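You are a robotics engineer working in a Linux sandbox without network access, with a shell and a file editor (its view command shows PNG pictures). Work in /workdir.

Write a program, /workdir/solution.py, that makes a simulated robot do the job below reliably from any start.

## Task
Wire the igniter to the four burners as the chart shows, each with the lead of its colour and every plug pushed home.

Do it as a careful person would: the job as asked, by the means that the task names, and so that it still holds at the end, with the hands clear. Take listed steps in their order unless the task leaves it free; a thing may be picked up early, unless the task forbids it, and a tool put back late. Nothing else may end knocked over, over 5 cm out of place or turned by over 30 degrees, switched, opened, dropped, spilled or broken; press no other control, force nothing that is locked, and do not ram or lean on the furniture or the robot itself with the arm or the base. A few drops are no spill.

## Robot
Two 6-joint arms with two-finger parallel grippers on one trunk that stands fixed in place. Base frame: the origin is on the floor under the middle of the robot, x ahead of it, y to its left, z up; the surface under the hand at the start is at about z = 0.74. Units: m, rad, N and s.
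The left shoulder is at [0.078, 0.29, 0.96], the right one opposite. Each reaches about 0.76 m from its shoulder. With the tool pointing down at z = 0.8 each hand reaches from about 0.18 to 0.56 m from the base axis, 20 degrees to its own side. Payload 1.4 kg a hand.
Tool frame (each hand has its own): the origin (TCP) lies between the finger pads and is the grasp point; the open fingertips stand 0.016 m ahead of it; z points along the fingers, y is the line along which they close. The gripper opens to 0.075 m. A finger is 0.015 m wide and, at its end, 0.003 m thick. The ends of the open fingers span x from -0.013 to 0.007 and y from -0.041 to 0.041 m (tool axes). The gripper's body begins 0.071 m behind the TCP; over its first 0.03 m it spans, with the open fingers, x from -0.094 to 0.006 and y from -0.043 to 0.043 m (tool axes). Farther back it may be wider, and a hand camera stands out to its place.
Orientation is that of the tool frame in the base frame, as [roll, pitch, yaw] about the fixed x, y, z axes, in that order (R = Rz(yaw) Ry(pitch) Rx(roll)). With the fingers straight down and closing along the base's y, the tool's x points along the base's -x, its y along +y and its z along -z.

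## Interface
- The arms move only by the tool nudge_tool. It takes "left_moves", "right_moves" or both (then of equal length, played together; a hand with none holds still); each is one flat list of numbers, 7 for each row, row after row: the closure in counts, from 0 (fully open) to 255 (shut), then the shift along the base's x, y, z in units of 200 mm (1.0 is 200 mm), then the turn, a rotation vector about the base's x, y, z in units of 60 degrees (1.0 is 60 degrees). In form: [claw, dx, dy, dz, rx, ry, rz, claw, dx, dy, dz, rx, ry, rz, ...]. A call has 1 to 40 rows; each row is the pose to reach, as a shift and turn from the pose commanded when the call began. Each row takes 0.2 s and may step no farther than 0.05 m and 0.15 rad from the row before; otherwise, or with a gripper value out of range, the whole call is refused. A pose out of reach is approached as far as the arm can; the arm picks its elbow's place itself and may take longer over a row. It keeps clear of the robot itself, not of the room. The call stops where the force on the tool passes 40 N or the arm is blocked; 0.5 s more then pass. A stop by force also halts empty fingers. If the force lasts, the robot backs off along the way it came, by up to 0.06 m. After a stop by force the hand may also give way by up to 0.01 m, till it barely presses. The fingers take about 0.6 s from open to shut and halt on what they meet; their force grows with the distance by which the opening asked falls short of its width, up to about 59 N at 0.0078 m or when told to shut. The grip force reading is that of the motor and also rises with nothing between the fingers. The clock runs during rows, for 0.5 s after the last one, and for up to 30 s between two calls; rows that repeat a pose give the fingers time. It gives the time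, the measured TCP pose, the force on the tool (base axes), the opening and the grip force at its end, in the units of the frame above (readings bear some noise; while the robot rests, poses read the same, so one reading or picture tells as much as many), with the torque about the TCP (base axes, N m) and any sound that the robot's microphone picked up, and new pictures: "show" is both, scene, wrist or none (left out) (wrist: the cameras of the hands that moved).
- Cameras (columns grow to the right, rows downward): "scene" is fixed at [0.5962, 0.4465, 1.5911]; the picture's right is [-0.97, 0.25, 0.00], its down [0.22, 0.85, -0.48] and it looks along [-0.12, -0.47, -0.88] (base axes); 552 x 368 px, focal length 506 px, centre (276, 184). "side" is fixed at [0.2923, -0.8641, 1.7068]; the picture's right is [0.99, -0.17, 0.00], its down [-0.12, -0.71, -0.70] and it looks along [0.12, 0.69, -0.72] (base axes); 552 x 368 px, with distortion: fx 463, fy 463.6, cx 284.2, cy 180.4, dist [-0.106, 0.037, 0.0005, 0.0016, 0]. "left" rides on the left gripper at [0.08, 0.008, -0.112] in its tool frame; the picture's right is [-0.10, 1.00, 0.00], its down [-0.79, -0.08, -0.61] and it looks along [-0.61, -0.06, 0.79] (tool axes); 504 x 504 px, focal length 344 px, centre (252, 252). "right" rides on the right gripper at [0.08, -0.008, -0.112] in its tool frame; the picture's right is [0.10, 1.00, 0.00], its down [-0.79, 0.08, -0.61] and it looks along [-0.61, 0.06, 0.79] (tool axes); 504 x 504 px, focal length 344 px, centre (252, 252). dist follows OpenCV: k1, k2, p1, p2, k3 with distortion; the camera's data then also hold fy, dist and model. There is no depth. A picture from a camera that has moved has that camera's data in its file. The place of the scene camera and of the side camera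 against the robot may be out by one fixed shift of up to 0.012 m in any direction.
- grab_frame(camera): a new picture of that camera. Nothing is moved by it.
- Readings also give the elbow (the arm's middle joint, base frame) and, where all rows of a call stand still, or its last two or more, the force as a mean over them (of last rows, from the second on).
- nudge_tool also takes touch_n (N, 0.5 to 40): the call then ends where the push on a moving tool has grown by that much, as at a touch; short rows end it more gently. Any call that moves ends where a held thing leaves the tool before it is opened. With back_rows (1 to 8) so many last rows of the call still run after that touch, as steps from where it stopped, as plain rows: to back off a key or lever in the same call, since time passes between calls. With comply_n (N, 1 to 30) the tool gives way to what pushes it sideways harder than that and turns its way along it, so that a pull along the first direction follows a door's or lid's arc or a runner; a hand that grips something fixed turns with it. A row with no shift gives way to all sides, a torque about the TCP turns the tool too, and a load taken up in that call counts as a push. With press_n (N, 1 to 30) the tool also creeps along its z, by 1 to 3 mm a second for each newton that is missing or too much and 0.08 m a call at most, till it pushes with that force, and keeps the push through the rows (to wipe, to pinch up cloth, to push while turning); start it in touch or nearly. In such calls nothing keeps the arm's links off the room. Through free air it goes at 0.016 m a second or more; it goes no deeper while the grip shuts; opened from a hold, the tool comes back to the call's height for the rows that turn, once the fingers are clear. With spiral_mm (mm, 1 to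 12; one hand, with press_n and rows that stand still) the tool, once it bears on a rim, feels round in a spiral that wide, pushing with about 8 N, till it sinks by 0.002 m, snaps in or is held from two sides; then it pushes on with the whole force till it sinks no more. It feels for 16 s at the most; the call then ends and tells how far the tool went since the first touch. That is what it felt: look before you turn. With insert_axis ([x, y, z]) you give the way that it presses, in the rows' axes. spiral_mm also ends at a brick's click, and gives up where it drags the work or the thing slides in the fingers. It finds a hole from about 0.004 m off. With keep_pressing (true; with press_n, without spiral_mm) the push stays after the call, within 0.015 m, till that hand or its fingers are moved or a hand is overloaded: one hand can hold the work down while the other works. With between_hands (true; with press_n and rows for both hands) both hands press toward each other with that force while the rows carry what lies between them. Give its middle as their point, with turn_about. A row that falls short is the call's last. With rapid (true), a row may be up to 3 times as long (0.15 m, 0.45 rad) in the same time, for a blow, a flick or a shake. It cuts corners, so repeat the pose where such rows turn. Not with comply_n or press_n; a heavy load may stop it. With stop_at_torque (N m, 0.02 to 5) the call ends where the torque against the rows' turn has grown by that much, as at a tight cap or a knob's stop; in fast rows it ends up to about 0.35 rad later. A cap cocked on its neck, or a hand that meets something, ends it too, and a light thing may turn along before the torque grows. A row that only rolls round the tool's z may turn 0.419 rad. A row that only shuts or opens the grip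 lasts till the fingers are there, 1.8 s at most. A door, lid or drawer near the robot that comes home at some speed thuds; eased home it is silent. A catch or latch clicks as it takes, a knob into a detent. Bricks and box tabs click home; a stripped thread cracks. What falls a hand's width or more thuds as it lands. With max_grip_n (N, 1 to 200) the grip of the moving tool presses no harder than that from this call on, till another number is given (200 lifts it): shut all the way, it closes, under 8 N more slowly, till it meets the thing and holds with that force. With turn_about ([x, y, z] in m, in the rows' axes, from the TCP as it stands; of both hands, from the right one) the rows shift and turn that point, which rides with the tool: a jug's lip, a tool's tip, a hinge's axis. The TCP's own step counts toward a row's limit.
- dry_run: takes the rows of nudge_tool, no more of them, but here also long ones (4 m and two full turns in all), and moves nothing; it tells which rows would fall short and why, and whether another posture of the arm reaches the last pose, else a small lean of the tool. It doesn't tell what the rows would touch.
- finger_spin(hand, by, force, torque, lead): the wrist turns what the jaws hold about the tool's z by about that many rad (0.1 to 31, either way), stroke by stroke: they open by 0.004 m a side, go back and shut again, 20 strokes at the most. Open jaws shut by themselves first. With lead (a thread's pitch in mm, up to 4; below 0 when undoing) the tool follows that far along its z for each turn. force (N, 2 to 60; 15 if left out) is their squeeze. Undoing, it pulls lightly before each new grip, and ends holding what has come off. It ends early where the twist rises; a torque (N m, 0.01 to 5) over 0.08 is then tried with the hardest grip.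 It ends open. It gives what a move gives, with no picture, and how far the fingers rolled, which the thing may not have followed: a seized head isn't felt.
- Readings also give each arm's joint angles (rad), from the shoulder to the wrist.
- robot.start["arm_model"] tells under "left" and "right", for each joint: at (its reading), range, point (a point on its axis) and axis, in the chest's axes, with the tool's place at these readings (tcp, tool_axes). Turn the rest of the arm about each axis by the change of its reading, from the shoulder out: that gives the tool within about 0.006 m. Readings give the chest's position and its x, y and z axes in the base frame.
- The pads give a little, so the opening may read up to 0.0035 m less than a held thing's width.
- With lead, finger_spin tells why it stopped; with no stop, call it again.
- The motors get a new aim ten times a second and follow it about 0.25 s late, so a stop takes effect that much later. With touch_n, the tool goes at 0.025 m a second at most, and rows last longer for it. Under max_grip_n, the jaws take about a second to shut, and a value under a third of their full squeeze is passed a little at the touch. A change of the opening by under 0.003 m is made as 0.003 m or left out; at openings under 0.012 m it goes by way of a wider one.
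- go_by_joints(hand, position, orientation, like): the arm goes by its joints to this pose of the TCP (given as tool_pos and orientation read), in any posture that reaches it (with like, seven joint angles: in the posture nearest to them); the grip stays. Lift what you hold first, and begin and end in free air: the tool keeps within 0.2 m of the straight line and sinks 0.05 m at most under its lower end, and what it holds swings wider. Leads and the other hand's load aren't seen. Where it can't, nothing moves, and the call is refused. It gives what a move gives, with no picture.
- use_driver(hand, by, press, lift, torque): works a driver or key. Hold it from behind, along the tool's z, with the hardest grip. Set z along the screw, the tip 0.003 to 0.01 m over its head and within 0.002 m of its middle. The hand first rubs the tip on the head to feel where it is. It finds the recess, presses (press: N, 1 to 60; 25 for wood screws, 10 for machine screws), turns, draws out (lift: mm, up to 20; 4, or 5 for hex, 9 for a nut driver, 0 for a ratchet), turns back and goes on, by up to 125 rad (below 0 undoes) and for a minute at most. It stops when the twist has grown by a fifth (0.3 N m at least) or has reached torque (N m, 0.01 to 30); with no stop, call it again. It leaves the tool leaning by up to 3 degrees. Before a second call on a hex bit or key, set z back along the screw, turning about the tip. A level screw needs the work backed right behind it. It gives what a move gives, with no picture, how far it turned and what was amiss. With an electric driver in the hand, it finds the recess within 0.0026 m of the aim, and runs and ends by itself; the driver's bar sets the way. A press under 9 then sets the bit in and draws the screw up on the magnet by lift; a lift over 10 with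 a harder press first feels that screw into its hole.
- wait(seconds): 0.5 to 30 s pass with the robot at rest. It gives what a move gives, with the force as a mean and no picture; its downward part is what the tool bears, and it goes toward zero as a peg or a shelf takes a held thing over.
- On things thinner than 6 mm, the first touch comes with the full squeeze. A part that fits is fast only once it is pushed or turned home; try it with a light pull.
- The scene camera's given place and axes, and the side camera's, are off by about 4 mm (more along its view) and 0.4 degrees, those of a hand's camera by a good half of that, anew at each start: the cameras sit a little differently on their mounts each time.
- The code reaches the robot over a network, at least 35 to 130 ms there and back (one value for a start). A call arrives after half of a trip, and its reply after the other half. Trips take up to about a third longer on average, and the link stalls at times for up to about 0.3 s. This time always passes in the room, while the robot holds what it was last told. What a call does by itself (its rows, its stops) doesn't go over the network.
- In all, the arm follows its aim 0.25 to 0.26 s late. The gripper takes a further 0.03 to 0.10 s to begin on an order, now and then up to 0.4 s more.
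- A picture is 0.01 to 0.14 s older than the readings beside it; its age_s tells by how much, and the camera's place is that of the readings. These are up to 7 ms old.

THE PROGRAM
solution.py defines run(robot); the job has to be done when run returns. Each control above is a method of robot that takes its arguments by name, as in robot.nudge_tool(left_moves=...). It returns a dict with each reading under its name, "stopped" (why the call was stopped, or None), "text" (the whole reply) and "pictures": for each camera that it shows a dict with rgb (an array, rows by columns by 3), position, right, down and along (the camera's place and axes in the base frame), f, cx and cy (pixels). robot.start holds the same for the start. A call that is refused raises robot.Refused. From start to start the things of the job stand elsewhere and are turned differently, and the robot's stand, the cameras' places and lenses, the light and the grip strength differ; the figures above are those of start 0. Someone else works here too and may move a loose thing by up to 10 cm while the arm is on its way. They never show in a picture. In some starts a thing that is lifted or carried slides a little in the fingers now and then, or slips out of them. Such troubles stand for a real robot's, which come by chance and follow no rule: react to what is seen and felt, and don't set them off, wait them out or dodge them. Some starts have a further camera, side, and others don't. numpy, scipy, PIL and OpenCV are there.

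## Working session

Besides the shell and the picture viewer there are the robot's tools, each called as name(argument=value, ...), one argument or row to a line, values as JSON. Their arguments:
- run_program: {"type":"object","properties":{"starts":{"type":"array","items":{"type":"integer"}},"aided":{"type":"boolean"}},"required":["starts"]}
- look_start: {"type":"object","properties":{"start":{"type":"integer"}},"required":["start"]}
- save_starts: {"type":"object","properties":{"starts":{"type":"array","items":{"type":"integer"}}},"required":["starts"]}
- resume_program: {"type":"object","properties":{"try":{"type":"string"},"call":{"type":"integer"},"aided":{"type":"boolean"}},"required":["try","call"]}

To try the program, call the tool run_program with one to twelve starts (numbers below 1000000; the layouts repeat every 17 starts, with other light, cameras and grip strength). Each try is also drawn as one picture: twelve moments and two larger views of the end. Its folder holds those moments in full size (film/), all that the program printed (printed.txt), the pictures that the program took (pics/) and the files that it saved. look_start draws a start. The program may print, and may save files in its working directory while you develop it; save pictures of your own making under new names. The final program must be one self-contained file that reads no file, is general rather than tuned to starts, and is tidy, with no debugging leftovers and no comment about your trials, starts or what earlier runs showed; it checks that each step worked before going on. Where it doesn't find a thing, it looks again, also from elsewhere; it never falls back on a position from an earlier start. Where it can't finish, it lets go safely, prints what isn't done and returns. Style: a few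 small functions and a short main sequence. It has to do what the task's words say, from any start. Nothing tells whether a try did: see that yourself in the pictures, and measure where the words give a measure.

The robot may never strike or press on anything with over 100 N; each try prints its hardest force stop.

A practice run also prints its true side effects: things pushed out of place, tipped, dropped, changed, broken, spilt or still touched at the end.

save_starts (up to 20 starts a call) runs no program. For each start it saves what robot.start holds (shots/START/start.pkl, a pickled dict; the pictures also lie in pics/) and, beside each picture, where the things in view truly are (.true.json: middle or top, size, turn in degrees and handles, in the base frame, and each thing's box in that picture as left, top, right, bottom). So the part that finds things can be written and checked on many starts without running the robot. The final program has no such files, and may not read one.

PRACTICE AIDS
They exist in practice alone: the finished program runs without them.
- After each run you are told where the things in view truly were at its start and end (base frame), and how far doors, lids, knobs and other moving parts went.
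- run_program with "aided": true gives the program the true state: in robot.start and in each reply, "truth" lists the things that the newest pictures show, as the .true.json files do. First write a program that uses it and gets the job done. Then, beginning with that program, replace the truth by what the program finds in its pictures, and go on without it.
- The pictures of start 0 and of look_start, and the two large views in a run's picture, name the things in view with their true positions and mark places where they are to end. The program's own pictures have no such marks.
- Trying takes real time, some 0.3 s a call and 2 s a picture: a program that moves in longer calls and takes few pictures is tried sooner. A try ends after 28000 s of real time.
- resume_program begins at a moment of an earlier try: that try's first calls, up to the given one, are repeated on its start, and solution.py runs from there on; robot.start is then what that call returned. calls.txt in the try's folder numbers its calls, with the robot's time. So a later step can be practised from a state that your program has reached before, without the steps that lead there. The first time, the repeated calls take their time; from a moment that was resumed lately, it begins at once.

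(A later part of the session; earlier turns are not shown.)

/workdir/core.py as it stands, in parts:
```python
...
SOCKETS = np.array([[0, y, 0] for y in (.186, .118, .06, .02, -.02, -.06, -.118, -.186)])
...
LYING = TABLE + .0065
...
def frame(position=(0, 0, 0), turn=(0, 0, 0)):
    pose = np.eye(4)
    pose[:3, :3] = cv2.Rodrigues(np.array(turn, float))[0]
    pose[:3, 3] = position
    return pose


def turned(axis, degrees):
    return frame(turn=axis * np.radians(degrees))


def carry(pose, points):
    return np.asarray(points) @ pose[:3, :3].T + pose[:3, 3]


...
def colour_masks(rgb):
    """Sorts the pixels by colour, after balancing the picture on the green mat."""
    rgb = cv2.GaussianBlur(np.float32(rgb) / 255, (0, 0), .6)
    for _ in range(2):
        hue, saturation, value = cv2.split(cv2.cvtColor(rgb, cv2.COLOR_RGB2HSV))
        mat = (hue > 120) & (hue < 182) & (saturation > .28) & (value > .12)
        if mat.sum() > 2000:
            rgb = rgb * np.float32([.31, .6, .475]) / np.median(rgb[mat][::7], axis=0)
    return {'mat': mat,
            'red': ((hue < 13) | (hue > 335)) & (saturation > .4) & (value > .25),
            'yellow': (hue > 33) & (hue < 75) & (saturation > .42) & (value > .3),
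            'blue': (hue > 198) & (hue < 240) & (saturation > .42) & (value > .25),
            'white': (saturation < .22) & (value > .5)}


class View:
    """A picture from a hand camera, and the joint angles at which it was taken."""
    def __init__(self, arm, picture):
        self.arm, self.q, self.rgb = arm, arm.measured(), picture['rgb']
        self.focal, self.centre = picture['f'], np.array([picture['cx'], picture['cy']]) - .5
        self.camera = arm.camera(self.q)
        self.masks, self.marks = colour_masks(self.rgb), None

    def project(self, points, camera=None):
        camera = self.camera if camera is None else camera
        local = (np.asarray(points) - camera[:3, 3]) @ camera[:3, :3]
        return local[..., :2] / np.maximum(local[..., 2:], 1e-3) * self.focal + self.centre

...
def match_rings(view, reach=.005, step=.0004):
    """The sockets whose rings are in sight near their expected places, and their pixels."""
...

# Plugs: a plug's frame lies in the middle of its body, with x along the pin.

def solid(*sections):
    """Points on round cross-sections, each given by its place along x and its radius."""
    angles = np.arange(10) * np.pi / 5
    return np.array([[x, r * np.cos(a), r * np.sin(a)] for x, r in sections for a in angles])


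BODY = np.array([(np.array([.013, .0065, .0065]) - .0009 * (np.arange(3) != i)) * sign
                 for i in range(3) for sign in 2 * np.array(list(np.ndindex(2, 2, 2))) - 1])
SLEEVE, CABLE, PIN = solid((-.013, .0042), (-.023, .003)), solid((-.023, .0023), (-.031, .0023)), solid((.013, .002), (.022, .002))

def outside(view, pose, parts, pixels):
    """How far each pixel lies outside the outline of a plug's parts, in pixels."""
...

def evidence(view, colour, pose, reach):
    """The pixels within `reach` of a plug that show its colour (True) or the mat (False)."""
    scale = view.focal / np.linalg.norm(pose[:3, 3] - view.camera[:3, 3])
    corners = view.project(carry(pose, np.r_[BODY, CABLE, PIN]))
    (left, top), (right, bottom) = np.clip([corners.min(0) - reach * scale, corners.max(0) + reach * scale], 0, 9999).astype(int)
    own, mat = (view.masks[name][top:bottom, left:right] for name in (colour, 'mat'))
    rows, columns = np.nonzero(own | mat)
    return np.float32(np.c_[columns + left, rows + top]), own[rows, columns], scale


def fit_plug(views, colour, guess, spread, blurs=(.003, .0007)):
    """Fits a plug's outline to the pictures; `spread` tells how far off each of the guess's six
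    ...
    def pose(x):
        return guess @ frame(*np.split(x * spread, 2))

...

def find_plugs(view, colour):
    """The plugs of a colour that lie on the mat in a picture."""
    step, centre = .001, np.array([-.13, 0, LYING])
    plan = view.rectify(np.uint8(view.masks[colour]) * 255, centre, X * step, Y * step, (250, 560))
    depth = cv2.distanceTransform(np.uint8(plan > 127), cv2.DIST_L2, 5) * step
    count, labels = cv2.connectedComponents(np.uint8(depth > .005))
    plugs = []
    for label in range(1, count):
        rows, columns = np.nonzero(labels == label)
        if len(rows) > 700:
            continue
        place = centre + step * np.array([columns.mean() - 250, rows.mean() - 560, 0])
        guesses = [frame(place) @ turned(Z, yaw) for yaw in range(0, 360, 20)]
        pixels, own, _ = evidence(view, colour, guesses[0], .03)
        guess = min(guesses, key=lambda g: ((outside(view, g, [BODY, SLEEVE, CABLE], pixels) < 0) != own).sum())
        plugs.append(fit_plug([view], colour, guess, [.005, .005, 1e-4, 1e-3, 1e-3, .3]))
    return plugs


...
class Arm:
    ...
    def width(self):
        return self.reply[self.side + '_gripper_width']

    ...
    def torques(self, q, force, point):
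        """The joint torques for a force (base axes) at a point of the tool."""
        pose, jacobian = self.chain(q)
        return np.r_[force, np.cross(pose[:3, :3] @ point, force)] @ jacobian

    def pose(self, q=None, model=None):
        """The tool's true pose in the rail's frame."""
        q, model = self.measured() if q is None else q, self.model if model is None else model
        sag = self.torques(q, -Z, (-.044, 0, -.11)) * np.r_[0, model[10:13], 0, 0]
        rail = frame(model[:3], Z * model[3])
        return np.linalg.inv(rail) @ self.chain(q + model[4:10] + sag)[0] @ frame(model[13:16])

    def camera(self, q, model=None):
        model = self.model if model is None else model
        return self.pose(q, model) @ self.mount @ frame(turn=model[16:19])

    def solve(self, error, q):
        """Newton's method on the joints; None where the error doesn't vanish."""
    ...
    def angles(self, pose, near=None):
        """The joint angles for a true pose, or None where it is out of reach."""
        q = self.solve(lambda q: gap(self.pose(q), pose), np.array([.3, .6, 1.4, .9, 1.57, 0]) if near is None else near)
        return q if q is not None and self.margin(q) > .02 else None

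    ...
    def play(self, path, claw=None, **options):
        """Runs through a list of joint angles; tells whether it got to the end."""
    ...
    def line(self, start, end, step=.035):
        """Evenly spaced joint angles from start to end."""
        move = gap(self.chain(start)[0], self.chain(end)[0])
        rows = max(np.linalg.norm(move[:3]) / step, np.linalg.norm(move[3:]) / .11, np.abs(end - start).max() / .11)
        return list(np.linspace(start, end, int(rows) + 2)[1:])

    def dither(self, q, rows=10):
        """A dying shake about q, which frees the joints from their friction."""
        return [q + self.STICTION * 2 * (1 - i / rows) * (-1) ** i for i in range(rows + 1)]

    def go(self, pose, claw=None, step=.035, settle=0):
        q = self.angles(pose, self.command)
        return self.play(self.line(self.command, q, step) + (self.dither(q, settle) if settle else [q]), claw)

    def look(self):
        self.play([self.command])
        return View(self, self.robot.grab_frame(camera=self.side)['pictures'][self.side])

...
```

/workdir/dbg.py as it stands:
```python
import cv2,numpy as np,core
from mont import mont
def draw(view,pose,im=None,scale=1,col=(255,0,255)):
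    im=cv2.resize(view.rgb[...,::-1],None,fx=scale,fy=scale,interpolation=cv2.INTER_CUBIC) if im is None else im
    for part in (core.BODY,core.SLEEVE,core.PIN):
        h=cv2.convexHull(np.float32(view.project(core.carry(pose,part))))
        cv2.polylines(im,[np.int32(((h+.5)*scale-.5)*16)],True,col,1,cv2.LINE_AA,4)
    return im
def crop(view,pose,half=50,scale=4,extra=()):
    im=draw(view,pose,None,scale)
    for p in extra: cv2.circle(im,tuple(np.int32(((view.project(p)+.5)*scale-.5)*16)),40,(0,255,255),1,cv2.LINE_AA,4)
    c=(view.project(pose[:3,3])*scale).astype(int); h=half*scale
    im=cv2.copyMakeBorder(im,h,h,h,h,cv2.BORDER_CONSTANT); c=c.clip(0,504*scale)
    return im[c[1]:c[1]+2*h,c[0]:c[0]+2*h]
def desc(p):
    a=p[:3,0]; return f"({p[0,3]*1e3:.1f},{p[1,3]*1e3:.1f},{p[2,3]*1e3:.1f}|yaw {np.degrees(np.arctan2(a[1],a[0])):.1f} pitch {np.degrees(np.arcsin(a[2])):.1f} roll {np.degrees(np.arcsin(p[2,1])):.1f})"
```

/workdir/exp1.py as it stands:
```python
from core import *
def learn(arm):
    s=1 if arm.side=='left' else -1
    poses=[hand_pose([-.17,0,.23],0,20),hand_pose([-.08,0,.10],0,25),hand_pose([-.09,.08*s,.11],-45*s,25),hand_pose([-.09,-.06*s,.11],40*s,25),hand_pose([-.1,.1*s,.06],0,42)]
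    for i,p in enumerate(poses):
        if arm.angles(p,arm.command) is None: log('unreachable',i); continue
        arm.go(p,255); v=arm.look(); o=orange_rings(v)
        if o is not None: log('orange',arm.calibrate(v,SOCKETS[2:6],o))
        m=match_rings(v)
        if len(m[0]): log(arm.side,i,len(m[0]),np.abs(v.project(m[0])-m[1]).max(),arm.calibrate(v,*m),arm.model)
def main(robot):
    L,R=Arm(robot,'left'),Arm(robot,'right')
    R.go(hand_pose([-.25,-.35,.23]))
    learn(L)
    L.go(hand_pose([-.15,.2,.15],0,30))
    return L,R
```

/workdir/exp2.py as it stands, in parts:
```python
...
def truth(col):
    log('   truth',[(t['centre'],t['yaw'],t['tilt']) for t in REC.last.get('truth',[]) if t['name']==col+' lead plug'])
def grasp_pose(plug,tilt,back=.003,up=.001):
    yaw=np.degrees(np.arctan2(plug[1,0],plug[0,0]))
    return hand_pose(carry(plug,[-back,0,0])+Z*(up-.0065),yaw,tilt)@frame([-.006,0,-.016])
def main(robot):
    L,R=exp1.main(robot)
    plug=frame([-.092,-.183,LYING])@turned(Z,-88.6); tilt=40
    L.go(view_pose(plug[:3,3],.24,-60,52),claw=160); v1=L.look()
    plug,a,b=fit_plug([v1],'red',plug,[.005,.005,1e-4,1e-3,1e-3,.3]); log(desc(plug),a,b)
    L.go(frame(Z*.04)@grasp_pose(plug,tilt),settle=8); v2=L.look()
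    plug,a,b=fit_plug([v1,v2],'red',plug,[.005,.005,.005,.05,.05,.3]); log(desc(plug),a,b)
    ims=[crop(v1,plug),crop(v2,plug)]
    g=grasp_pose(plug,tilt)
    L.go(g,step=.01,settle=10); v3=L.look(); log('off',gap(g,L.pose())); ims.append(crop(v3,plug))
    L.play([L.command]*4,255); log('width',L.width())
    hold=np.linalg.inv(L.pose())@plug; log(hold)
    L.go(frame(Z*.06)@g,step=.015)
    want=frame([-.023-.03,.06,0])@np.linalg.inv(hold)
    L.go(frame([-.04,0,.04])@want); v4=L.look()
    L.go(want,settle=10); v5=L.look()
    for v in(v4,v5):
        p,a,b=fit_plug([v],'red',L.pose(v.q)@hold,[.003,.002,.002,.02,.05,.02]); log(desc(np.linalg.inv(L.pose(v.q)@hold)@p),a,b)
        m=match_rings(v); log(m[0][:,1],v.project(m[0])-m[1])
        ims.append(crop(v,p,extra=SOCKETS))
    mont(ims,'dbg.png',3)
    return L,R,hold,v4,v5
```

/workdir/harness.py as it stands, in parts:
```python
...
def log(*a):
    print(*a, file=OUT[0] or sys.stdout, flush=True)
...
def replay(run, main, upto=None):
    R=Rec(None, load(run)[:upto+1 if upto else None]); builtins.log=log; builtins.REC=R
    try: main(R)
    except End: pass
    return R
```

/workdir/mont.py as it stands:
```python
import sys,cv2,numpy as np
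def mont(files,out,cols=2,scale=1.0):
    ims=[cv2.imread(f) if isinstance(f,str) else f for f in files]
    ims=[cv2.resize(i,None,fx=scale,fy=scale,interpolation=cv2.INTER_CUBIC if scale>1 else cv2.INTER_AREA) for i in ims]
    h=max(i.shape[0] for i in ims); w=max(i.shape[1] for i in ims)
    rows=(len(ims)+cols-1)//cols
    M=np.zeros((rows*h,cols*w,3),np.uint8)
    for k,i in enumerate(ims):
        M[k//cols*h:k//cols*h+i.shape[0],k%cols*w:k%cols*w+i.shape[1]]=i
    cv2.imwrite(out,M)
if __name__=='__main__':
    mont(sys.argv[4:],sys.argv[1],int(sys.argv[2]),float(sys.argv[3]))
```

View /workdir/v/a.png

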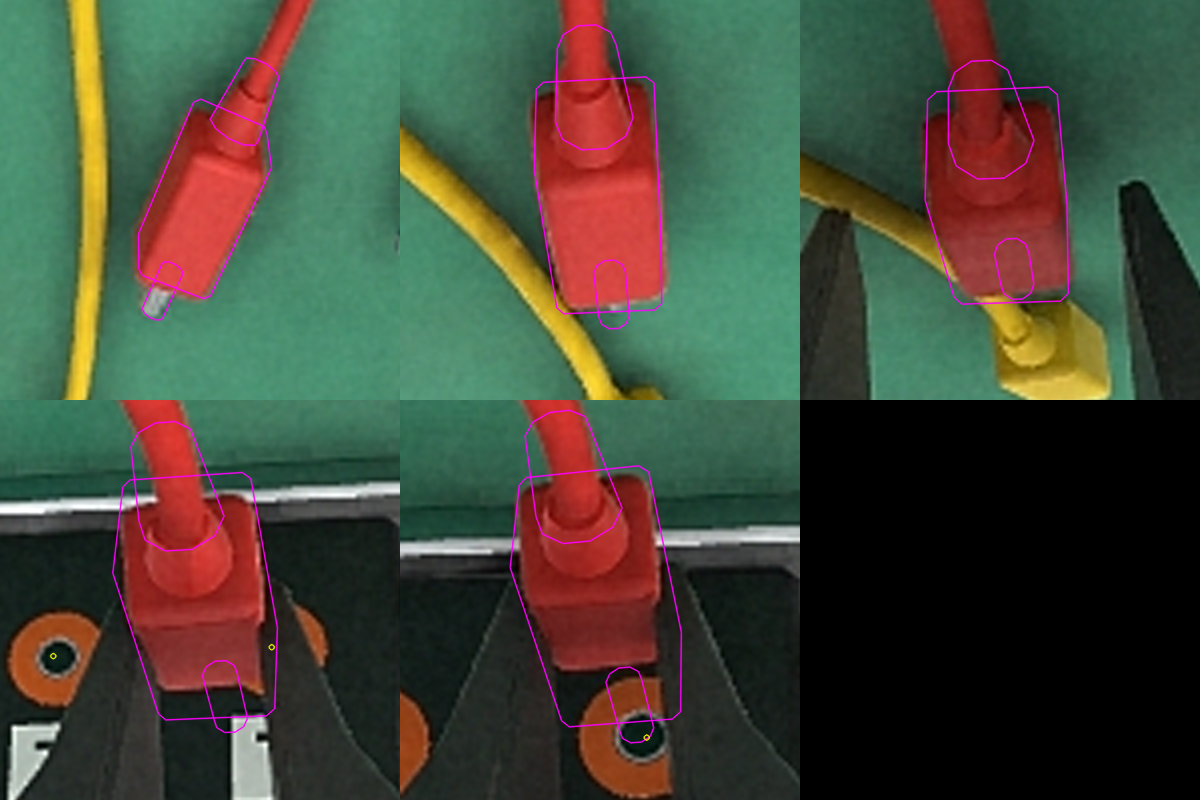

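```bash
cd /workdir; python3 mont.py v/b.png 3 1 $(ls runs/012_start0/pics/*left.png | tail -5)
```

```text
(no output)
```

View /workdir/v/b.png

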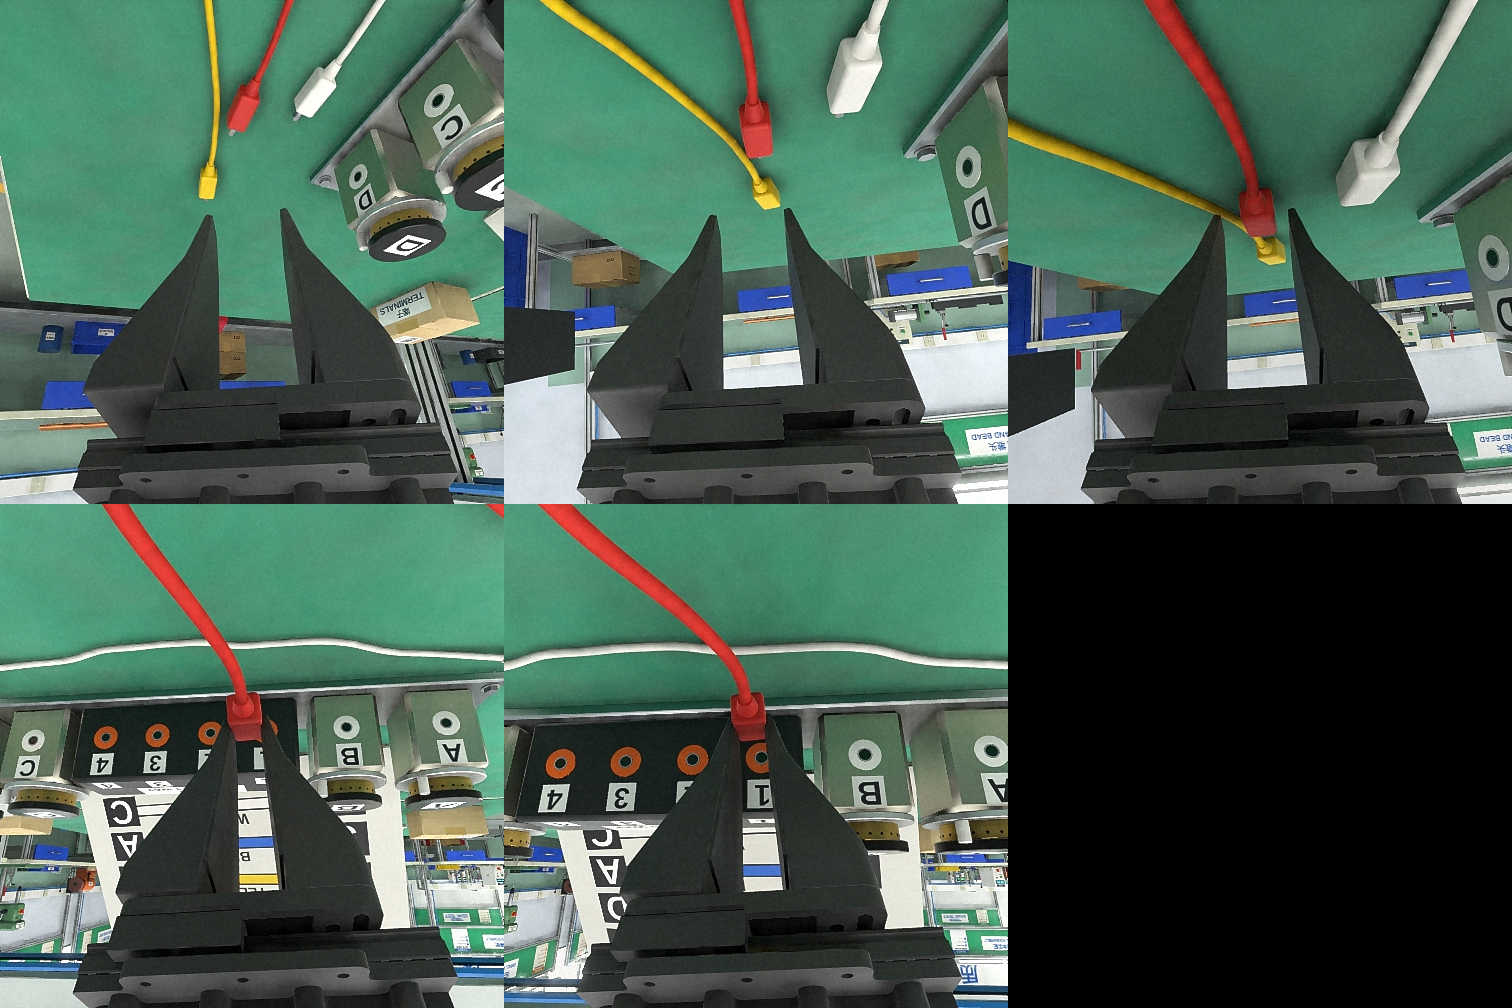

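```bash
cd /workdir; cat > t2.py <<'E'
import harness,exp1,exp2,time
from core import *
from dbg import *
out=[]
harness.log=lambda *a:None
V=[]
o=View.__init__
def init(s,*a): o(s,*a); V.append(s)
View.__init__=init
def m(r): out.extend(exp2.main(r))
harness.replay('012_start0',m)
L=out[0]; ims=[]
for i,c,g in [(1,'white',(-.055,-.154,-93)),(3,'red',(-.1025,.2,92)),(3,'white',(-.034,.227,86)),(5,'red',(-.098,-.182,-89)),(5,'white',(-.06,-.153,-93)),(6,'white',(-.06,-.153,-93)),(6,'red',(-.098,-.182,-89)),(7,'white',(-.06,-.153,-93))]:
    v=V[i]; v.camera=L.camera(v.q)
    p,a,b=fit_plug([v],c,frame([g[0],g[1],LYING])@turned(Z,g[2]),[.005,.005,.003,1e-3,1e-3,.3]); print(desc(p),round(a,2),round(b,2))
    ims.append(crop(v,p,40,5) if i<6 else cv2.resize(crop(v,p,66,3),(400,400)))
mont(ims,'v/a.png',4)
E
python3 t2.py
```

```text
(-55.3,-153.8,-23.1|yaw -92.8 pitch 0.0 roll 0.0) 0.95 0.01
(-102.7,199.7,-22.8|yaw 91.7 pitch 0.0 roll 0.0) 0.84 0.02
(-33.6,226.9,-23.7|yaw 86.5 pitch 0.0 roll 0.0) 0.93 0.02
(-99.6,-178.6,-18.9|yaw -89.2 pitch 0.0 roll -0.0) 0.9 0.02
(-61.8,-153.8,-23.3|yaw -93.2 pitch 0.0 roll 0.0) 0.97 0.02
(-58.4,-154.3,-28.6|yaw -93.5 pitch -0.0 roll -0.0) 0.98 0.0
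(-95.9,-173.5,-22.4|yaw -90.0 pitch 0.0 roll -0.0) 0.88 0.04
(-58.1,-154.1,-29.0|yaw -93.2 pitch 0.0 roll -0.0) 0.95 0.04
```

View /workdir/v/a.png

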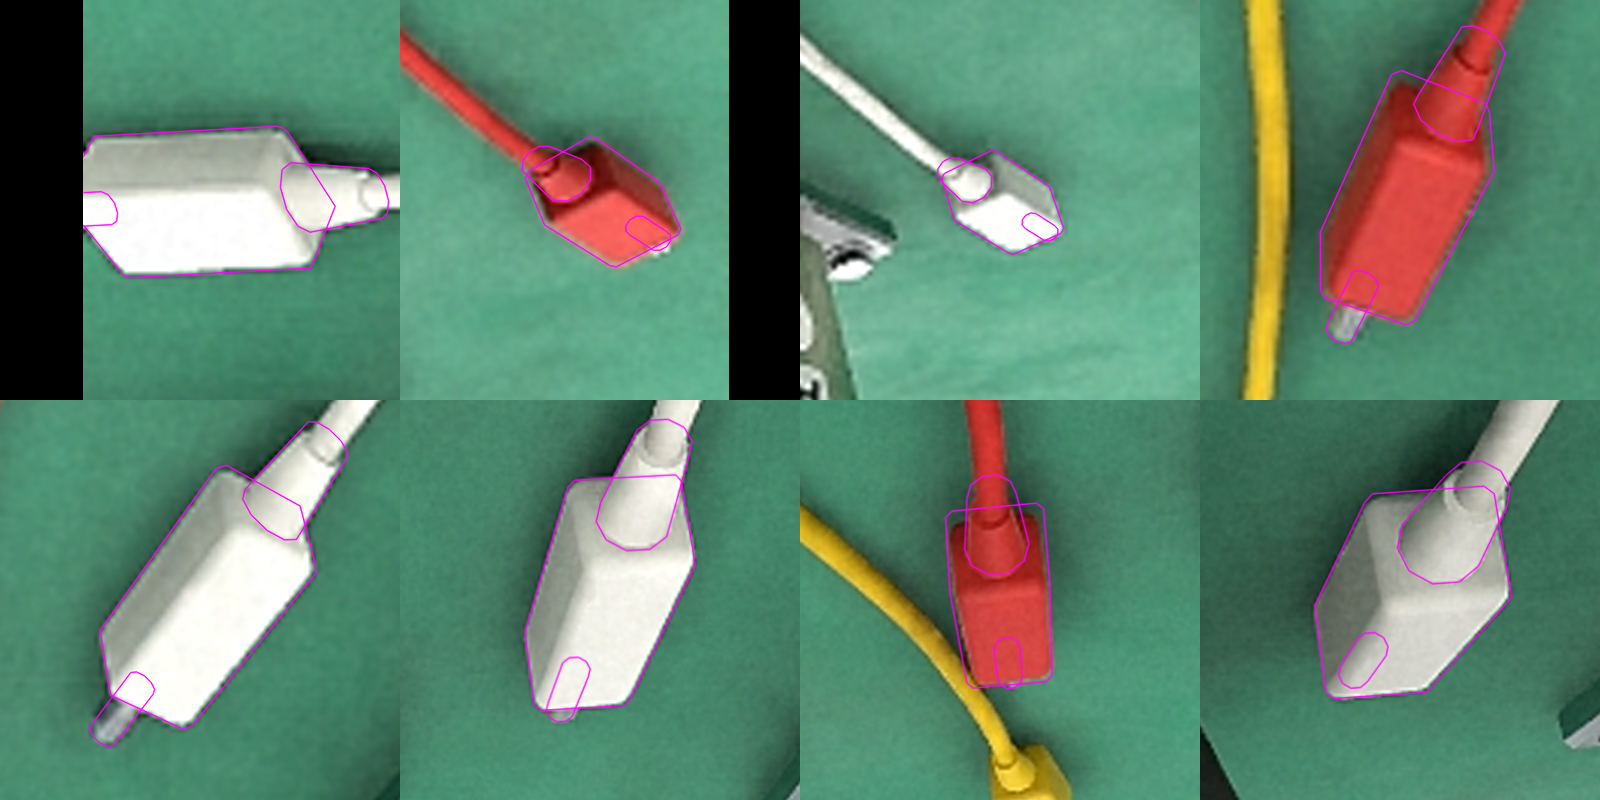

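```bash
cd /workdir; python3 - <<'E'
s=open('core.py').read()
s=s.replace("mat = (hue > 120) & (hue < 182) & (saturation > .28) & (value > .12)","mat = (hue > 110) & (hue < 185) & (saturation > .24) & (value > .12)")
s=s.replace('''def evidence(view, colour, pose, reach):
    """The pixels within `reach` of a plug that show its colour (True) or the mat (False)."""''','''def evidence(view, colour, pose, reach):
    """The pixels within `reach` of a plug and whether they have its colour, less those of other
    things, which may hide it."""''')
s=s.replace('''    rows, columns = np.nonzero(own | mat)
''','''    other = cv2.dilate(cv2.erode(np.uint8(~own & ~mat), np.ones((3, 3))), np.ones((5, 5))) if own.size else own
    rows, columns = np.nonzero(own | (other == 0) | view.holding)
''')
s=s.replace("self.masks, self.marks = colour_masks(self.rgb), None","self.masks, self.marks = colour_masks(self.rgb), None\n        self.holding = .008 < arm.width() < .016")
s=s.replace("solid((-.013, .0042), (-.023, .003))","solid((-.013, .0042), (-.023, .0027))").replace("solid((-.023, .0023), (-.031, .0023))","solid((-.023, .0021), (-.03, .0021))")
open('core.py','w').write(s)
s=open('t2.py').read()
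s=s.replace("mont(ims","""L,R,hold,v4,v5=out
nom=np.linalg.inv(exp2.grasp_pose(np.eye(4),40))
for v in(v4,v5):
    p,a,b=fit_plug([v],'red',L.pose(v.q)@nom,[.003,.002,.002,.02,.05,.02]); print(desc(np.linalg.inv(L.pose(v.q)@nom)@p),a,b)
    ims.append(crop(v,p,40,5))
p,a,b=fit_plug(V[5:7],'red',frame([-.098,-.182,LYING])@turned(Z,-89),[.005,.005,.003,1e-3,1e-3,.3]); print(desc(p),round(a,2),round(b,2))
ims+=[crop(v,p,40,5) for v in V[5:7]]
mont(ims""")
s=s.replace("def m(r): out.extend(exp2.main(r))","def m(r): out.extend(exp2.main(r))")
open('t2.py','w').write(s)
E
python3 t2.py
```

```text
(-54.3,-155.0,-24.5|yaw -92.9 pitch 0.0 roll 0.0) 0.96 0.01
(-100.8,207.5,-27.1|yaw 90.6 pitch -0.0 roll -0.0) 0.88 0.02
(-33.3,227.5,-24.0|yaw 86.2 pitch 0.0 roll 0.0) 0.93 0.05
(-96.8,-184.5,-26.8|yaw -88.6 pitch 0.0 roll 0.0) 0.96 0.02
(-61.0,-154.7,-24.8|yaw -93.2 pitch 0.0 roll 0.0) 0.98 0.02
(-58.2,-154.6,-28.8|yaw -93.5 pitch 0.0 roll 0.0) 0.98 0.0
(-95.9,-180.2,-26.4|yaw -89.7 pitch 0.0 roll -0.0) 0.95 0.05
(-57.9,-154.9,-29.3|yaw -93.4 pitch 0.0 roll -0.0) 0.96 0.05
(-2.1,-2.8,-3.1|yaw -0.1 pitch 5.5 roll 2.2) 0.9255005656582601 0.08948860431301242
(0.8,-3.0,-3.9|yaw 0.2 pitch 6.2 roll 2.0) 0.9326325403816974 0.07999187480856663
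(-95.9,-186.0,-29.6|yaw -89.1 pitch 0.0 roll -0.0) 0.98 0.03
```

View /workdir/v/a.png

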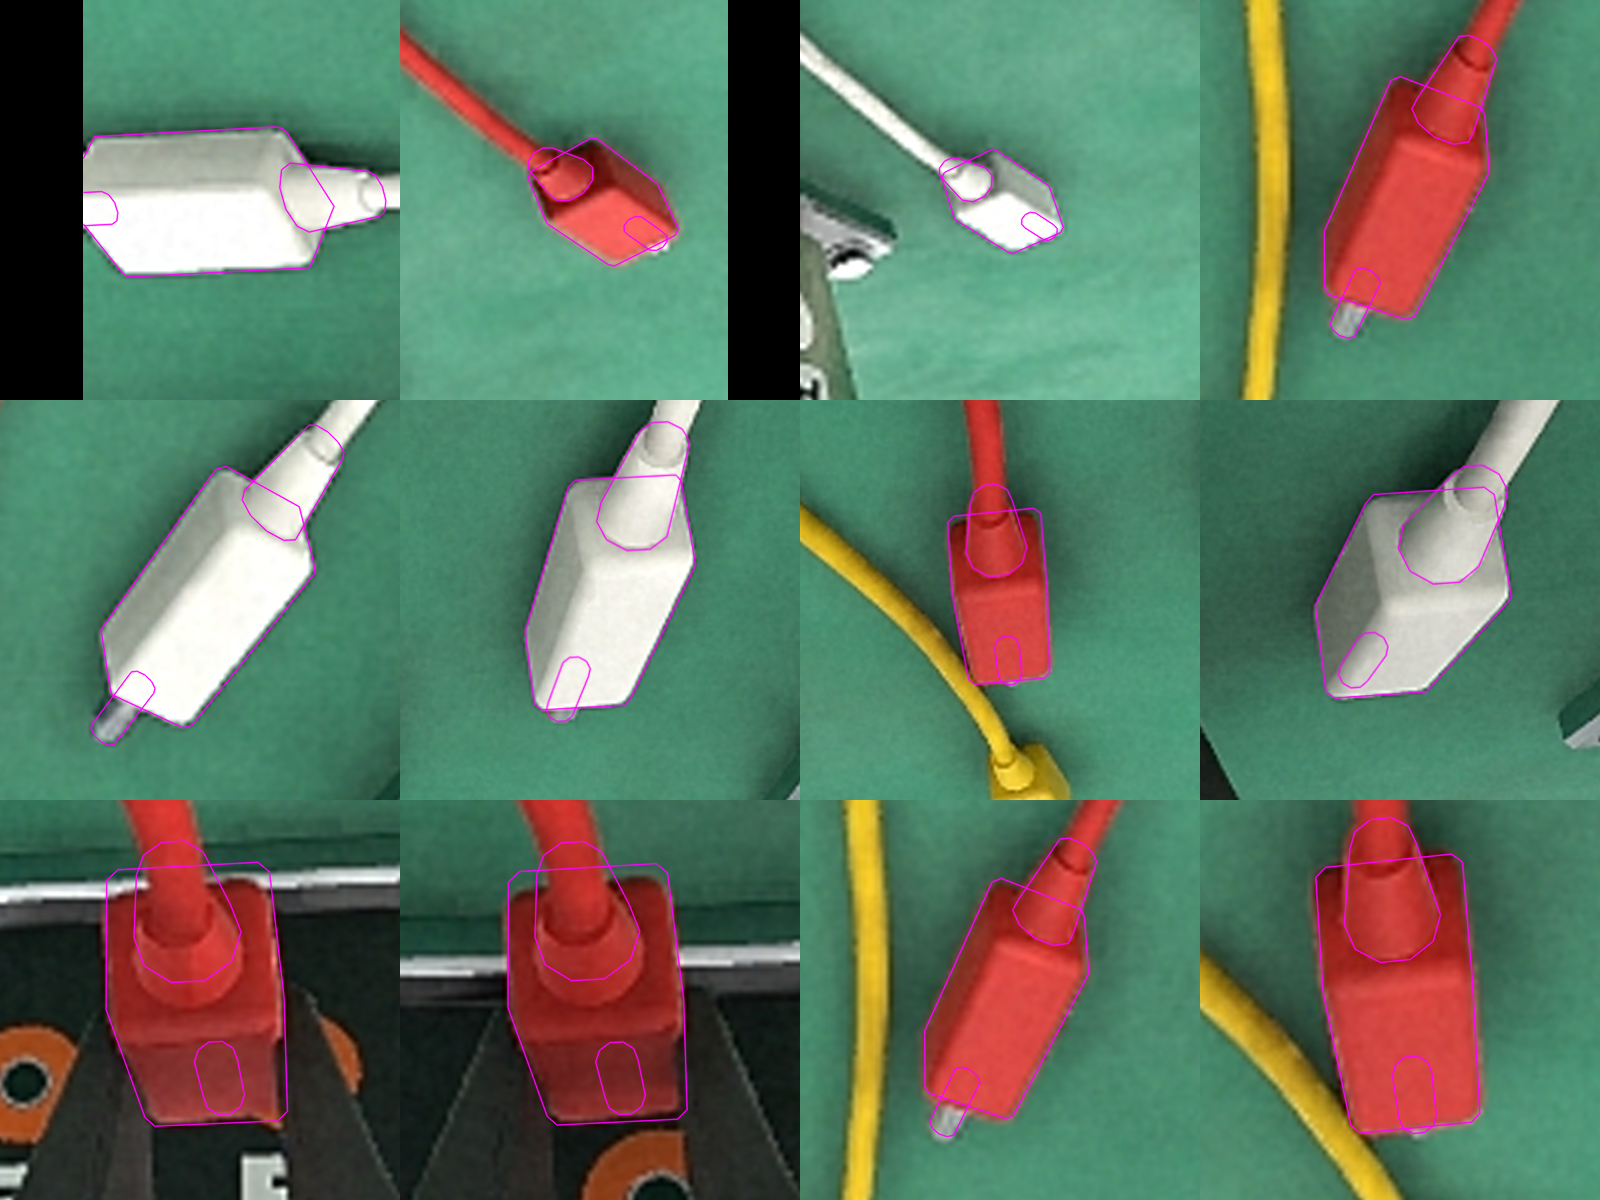

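```bash
cd /workdir; python3 - <<'E'
s=open('core.py').read()
a=s.index('def evidence('); b=s.index('def find_plugs(')
s=s[:a]+'''def surroundings(view, pose, reach):
    """The pixels within `reach` of a plug."""
    corners = view.project(carry(pose, np.r_[BODY, SLEEVE, PIN]))
    margin = reach * view.focal / np.linalg.norm(pose[:3, 3] - view.camera[:3, 3])
    low, high = np.clip([corners.min(0) - margin, corners.max(0) + margin], 3, 2 * view.centre - 3).astype(int)
    return np.mgrid[low[0]:high[0] + 1, low[1]:high[1] + 1].reshape(2, -1).T


def edge_points(view, colour, pixels):
    """Where, among these pixels, the colour ends, to a fraction of a pixel."""
    mask = np.uint8(view.masks[colour])
    rim = pixels[(mask > cv2.erode(mask, None))[pixels[:, 1], pixels[:, 0]]]
    if not len(rim):
        return np.zeros((0, 2))
    rise = np.dstack(np.gradient(cv2.GaussianBlur(np.float32(mask), (0, 0), 1.2))[::-1])[rim[:, 1], rim[:, 0]]
    outward = -rise / (np.linalg.norm(rise, axis=1)[:, None] + 1e-9)
    steps = np.arange(-2.25, 3.3, .5)
    profiles = cv2.remap(np.float32(view.rgb), np.float32(rim[:, None] + steps[:, None] * outward[:, None]), None, cv2.INTER_LINEAR)
    weights = np.linalg.norm(np.diff(profiles, axis=1), axis=2) ** 3 + 1e-9
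    return rim + (weights @ (steps[1:] - .25) / weights.sum(1))[:, None] * outward


def fit_plug(views, colour, guess, spread):
    """Fits a plug's outline to the pictures; `spread` tells how far off each of the guess's six
    coordinates may be. Gives the pose and the share of the body's outline that was found there."""
    edges = [edge_points(view, colour, surroundings(view, guess, .006)) for view in views]
    spread, x = np.array(spread), np.zeros(6)
    steps = np.repeat([1e-4, 5e-3], 3) / spread

    def pose(x):
        return guess @ frame(*np.split(x * spread, 2))

    def misses(x):
        return np.concatenate([outside(view, pose(x), [BODY, SLEEVE], points) for view, points in zip(views, edges)])

    for tolerance in (6, 5, 4, 3, 2, 1.5, 1, 1, .7, .7, .7, .7):
        miss = misses(x)
        slopes = np.transpose([(misses(x + step * unit) - miss) / step for step, unit in zip(steps, np.eye(6))])
        weighted = slopes.T / (1 + (miss / tolerance) ** 2) ** 2 / (2 * tolerance) ** 2
        x = x - np.linalg.solve(weighted @ slopes + np.eye(6), weighted @ miss + x)
    found = sum((np.abs(outside(view, pose(x), [BODY], points)) < 1).sum() for view, points in zip(views, edges))
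    length = sum(cv2.arcLength(cv2.convexHull(np.float32(view.project(carry(pose(x), BODY)))), True) for view in views)
    return pose(x), found / length


'''+s[b:]
s=s.replace("self.masks, self.marks = colour_masks(self.rgb), None\n        self.holding = .008 < arm.width() < .016","self.masks, self.marks = colour_masks(self.rgb), None")
open('core.py','w').write(s)
s=open('t2.py').read()
s=s.replace("p,a,b=","p,a=").replace(",round(b,2)","").replace(",a,b)",",a)")
open('t2.py','w').write(s)
s=open('exp2.py').read()
s=s.replace("p,a,b=","p,a=").replace("plug,a,b=","plug,a=").replace(",a,b)",",a)")
open('exp2.py','w').write(s)
E
time python3 t2.py
```

```text
(-52.8,-156.7,-26.7|yaw -92.9 pitch 0.0 roll 0.0) 0.82
(-102.1,203.3,-24.2|yaw 90.1 pitch -0.0 roll -0.0) 1.06
(-33.3,227.8,-24.4|yaw 85.2 pitch -0.0 roll -0.0) 1.02
(-96.7,-185.0,-27.3|yaw -88.8 pitch -0.0 roll 0.0) 1.1
(-59.8,-156.1,-27.4|yaw -93.5 pitch 0.0 roll 0.0) 1.17
(-58.0,-155.5,-29.9|yaw -93.6 pitch 0.0 roll 0.0) 1.07
(-95.7,-182.4,-27.3|yaw -88.4 pitch 0.0 roll -0.0) 0.95
(-57.6,-156.5,-30.0|yaw -94.2 pitch 0.0 roll -0.0) 1.08
(-1.8,-2.7,-2.7|yaw 0.3 pitch 0.4 roll -0.4) 0.9321571889516407
(-1.5,-2.8,-2.6|yaw 0.3 pitch -0.3 roll -0.4) 0.9215973090078575
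(-96.0,-186.4,-29.7|yaw -89.0 pitch 0.0 roll -0.0) 1.04
real	0m7.786s
user	0m6.974s
sys	0m1.079s
```

View /workdir/v/a.png

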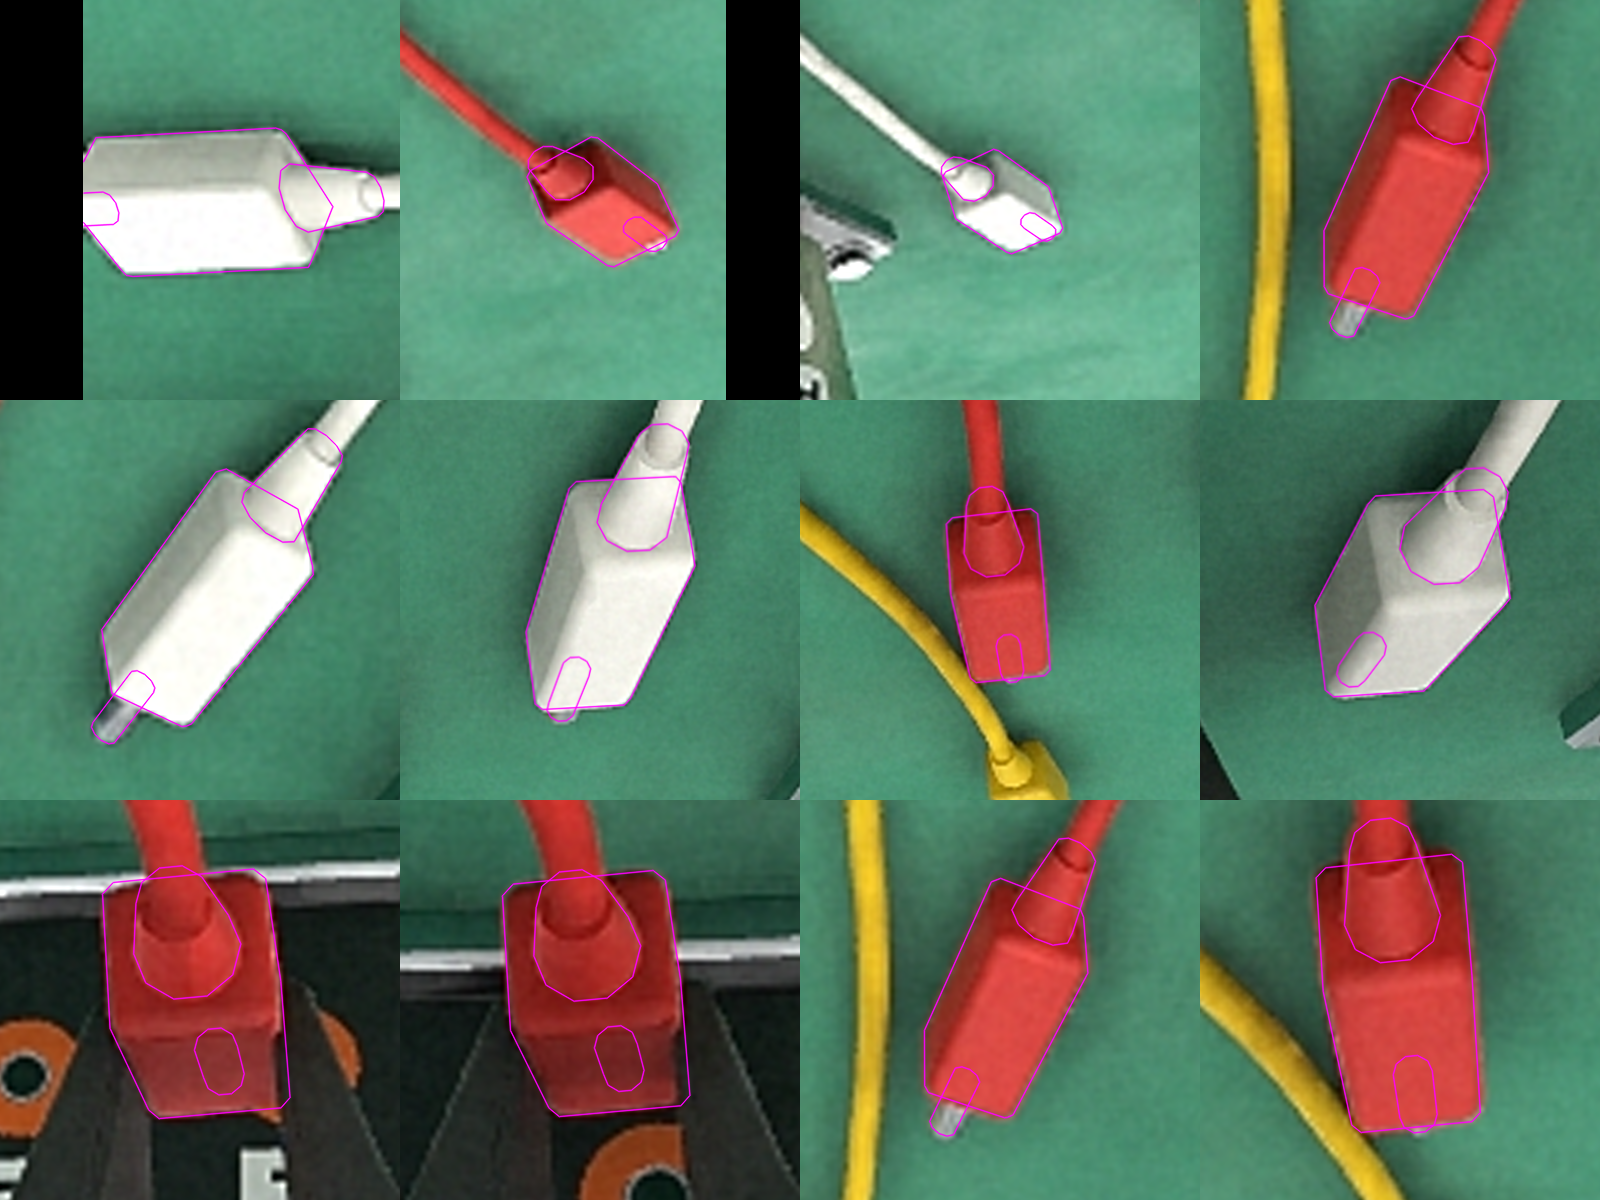

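```bash
cd /workdir; python3 - <<'E'
s=open('core.py').read()
s=s.replace('''# Plugs: a plug''','''def local_error(view):
    """How the sockets seem to be displaced in a picture, from where the arm's model has them."""
    points, pixels = match_rings(view)
    spread = np.repeat([.0015, .003], 3)

    def shift(x):
        return view.camera @ frame(*np.split(x * spread, 2)) @ np.linalg.inv(view.camera)

    fit = least_squares(lambda x: np.r_[(view.project(carry(shift(x), points)) - pixels).ravel() / .3, x], np.zeros(6), loss='soft_l1')
    return shift(fit.x), len(points)


# Plugs: a plug''')
open('core.py','w').write(s)
E
cat > exp3.py <<'E'
from core import *
from dbg import *
import exp2
from exp2 import truth
TIP=np.array([.023,0,0])
def rep(L,hold,err,tag):
    p=np.linalg.inv(err)@L.pose()@hold
    log(tag,'tip',(carry(p,TIP)*1e3).round(1),desc(p),'F',L.reply.get('left_mean force',L.reply['left_wrist_force']),'w',L.width()); truth('red')
def pushed(L,q,hold,F):
    return q+L.torques(q,frame(turn=Z*L.model[3])[:3,:3]@F,carry(hold,TIP))/L.STIFFNESS
def prep(robot):
    L,R,hold,v4,v5=exp2.main(robot)
    nom=np.linalg.inv(exp2.grasp_pose(np.eye(4),40)); ims=[]
    v=v5; S=SOCKETS[2]
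    for d in (.012,.004):
        p,a=fit_plug([v],'red',L.pose(v.q)@nom,[.003,.003,.003,.02,.05,.02]); hold=np.linalg.inv(L.pose(v.q))@p
        err,n=local_error(v); log(desc(np.linalg.inv(nom)@hold),a,n,err[:3,3]); ims.append(crop(v,p,extra=carry(err,SOCKETS)))
        L.go(err@frame(S-TIP-X*d)@np.linalg.inv(hold),settle=12); v=L.look(); rep(L,hold,err,'pre')
    p,a=fit_plug([v],'red',L.pose(v.q)@nom,[.003,.003,.003,.02,.05,.02]); hold=np.linalg.inv(L.pose(v.q))@p
    err,n=local_error(v); log(desc(np.linalg.inv(nom)@hold),a,n,err[:3,3]); ims.append(crop(v,p,extra=carry(err,SOCKETS)))
    rep(L,hold,err,'pre')
    return L,hold,err,S,ims
def main(robot):
    L,hold,err,S,ims=prep(robot)
    for d,F in [(0,0),(.003,0),(.006,0),(.01,0),(.01,3),(.01,6),(.01,9),(.01,12),(.01,15)]:
        q=pushed(L,L.angles(err@frame(S-TIP+X*d)@np.linalg.inv(hold),L.command),hold,X*F)
        L.play(L.line(L.command,q,.004)+L.dither(q,8),show='wrist'); rep(L,hold,err,f'{d} {F}')
        v=View(L,L.reply['pictures']['left']); ims.append(crop(v,L.pose()@hold,extra=carry(err,SOCKETS)))
        if L.reply['stopped']: break
    for d,F in [(.01,0),(.005,0),(.01,-3)]:
        q=pushed(L,L.angles(err@frame(S-TIP+X*d)@np.linalg.inv(hold),L.command),hold,X*F)
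        L.play(L.line(L.command,q,.01)+L.dither(q,8)); rep(L,hold,err,f'{d} {F}')
    mont(ims,'dbg.png',4)
E
cat > solution.py <<'E'
import sys; sys.path.insert(0,'/workdir')
import harness, exp3
def run(robot): harness.run(robot, exp3.main, ("010_start0",17))
E
```

```text
(no output)
```

resume_program(
  try="010_start0",
  call=17,
  aided=true,
)

```text
start 0: the program ran to its end; ended at 105 s after 35 calls; force stops 0; side effects: spark red lead b is still touched; picture: runs/013_start0/film.png
truly, at the start (base frame, m): red ignition lead middle [0.377, 0.01, 0.743]; red lead plug middle [0.379, 0.207, 0.746], turned 2.0 degrees; red lead plug middle [0.391, -0.186, 0.746], turned -178.0 degrees; yellow ignition lead middle [0.337, -0.075, 0.743]; yellow lead plug middle [0.296, 0.117, 0.746], turned 13.0 degrees; yellow lead plug middle [0.393, -0.264, 0.746], turned -166.0 degrees; blue ignition lead middle [0.322, 0.09, 0.744]; blue lead plug middle [0.333, 0.287, 0.746], turned -2.0 degrees; blue lead plug middle [0.292, -0.103, 0.747], turned 156.0 degrees; white ignition lead middle [0.431, 0.039, 0.743]; white lead plug middle [0.45, 0.235, 0.746], turned -3.0 degrees; white lead plug middle [0.428, -0.158, 0.746], turned 177.0 degrees
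truly, at the end (base frame, m): red ignition lead middle [0.349, 0.093, 0.755]; red lead plug middle [0.392, 0.232, 0.746], turned -31.0 degrees; red lead plug middle [0.466, 0.06, 0.776], turned -90.0 degrees; yellow ignition lead middle [0.338, -0.077, 0.743]; yellow lead plug middle [0.296, 0.115, 0.746], turned 12.0 degrees; yellow lead plug middle [0.393, -0.267, 0.746], turned -168.0 degrees; blue ignition lead middle [0.319, 0.09, 0.744]; blue lead plug middle [0.333, 0.287, 0.746], turned -2.0 degrees; blue lead plug middle [0.292, -0.103, 0.747], turned 157.0 degrees; white ignition lead middle [0.431, 0.039, 0.743]; white lead plug middle [0.45, 0.235, 0.746], turned -3.0 degrees; white lead plug middle [0.428, -0.158, 0.746], turned 177.0 degrees; wiring chart middle [0.745, 0.008, 0.873], turned -79.0 degrees
```

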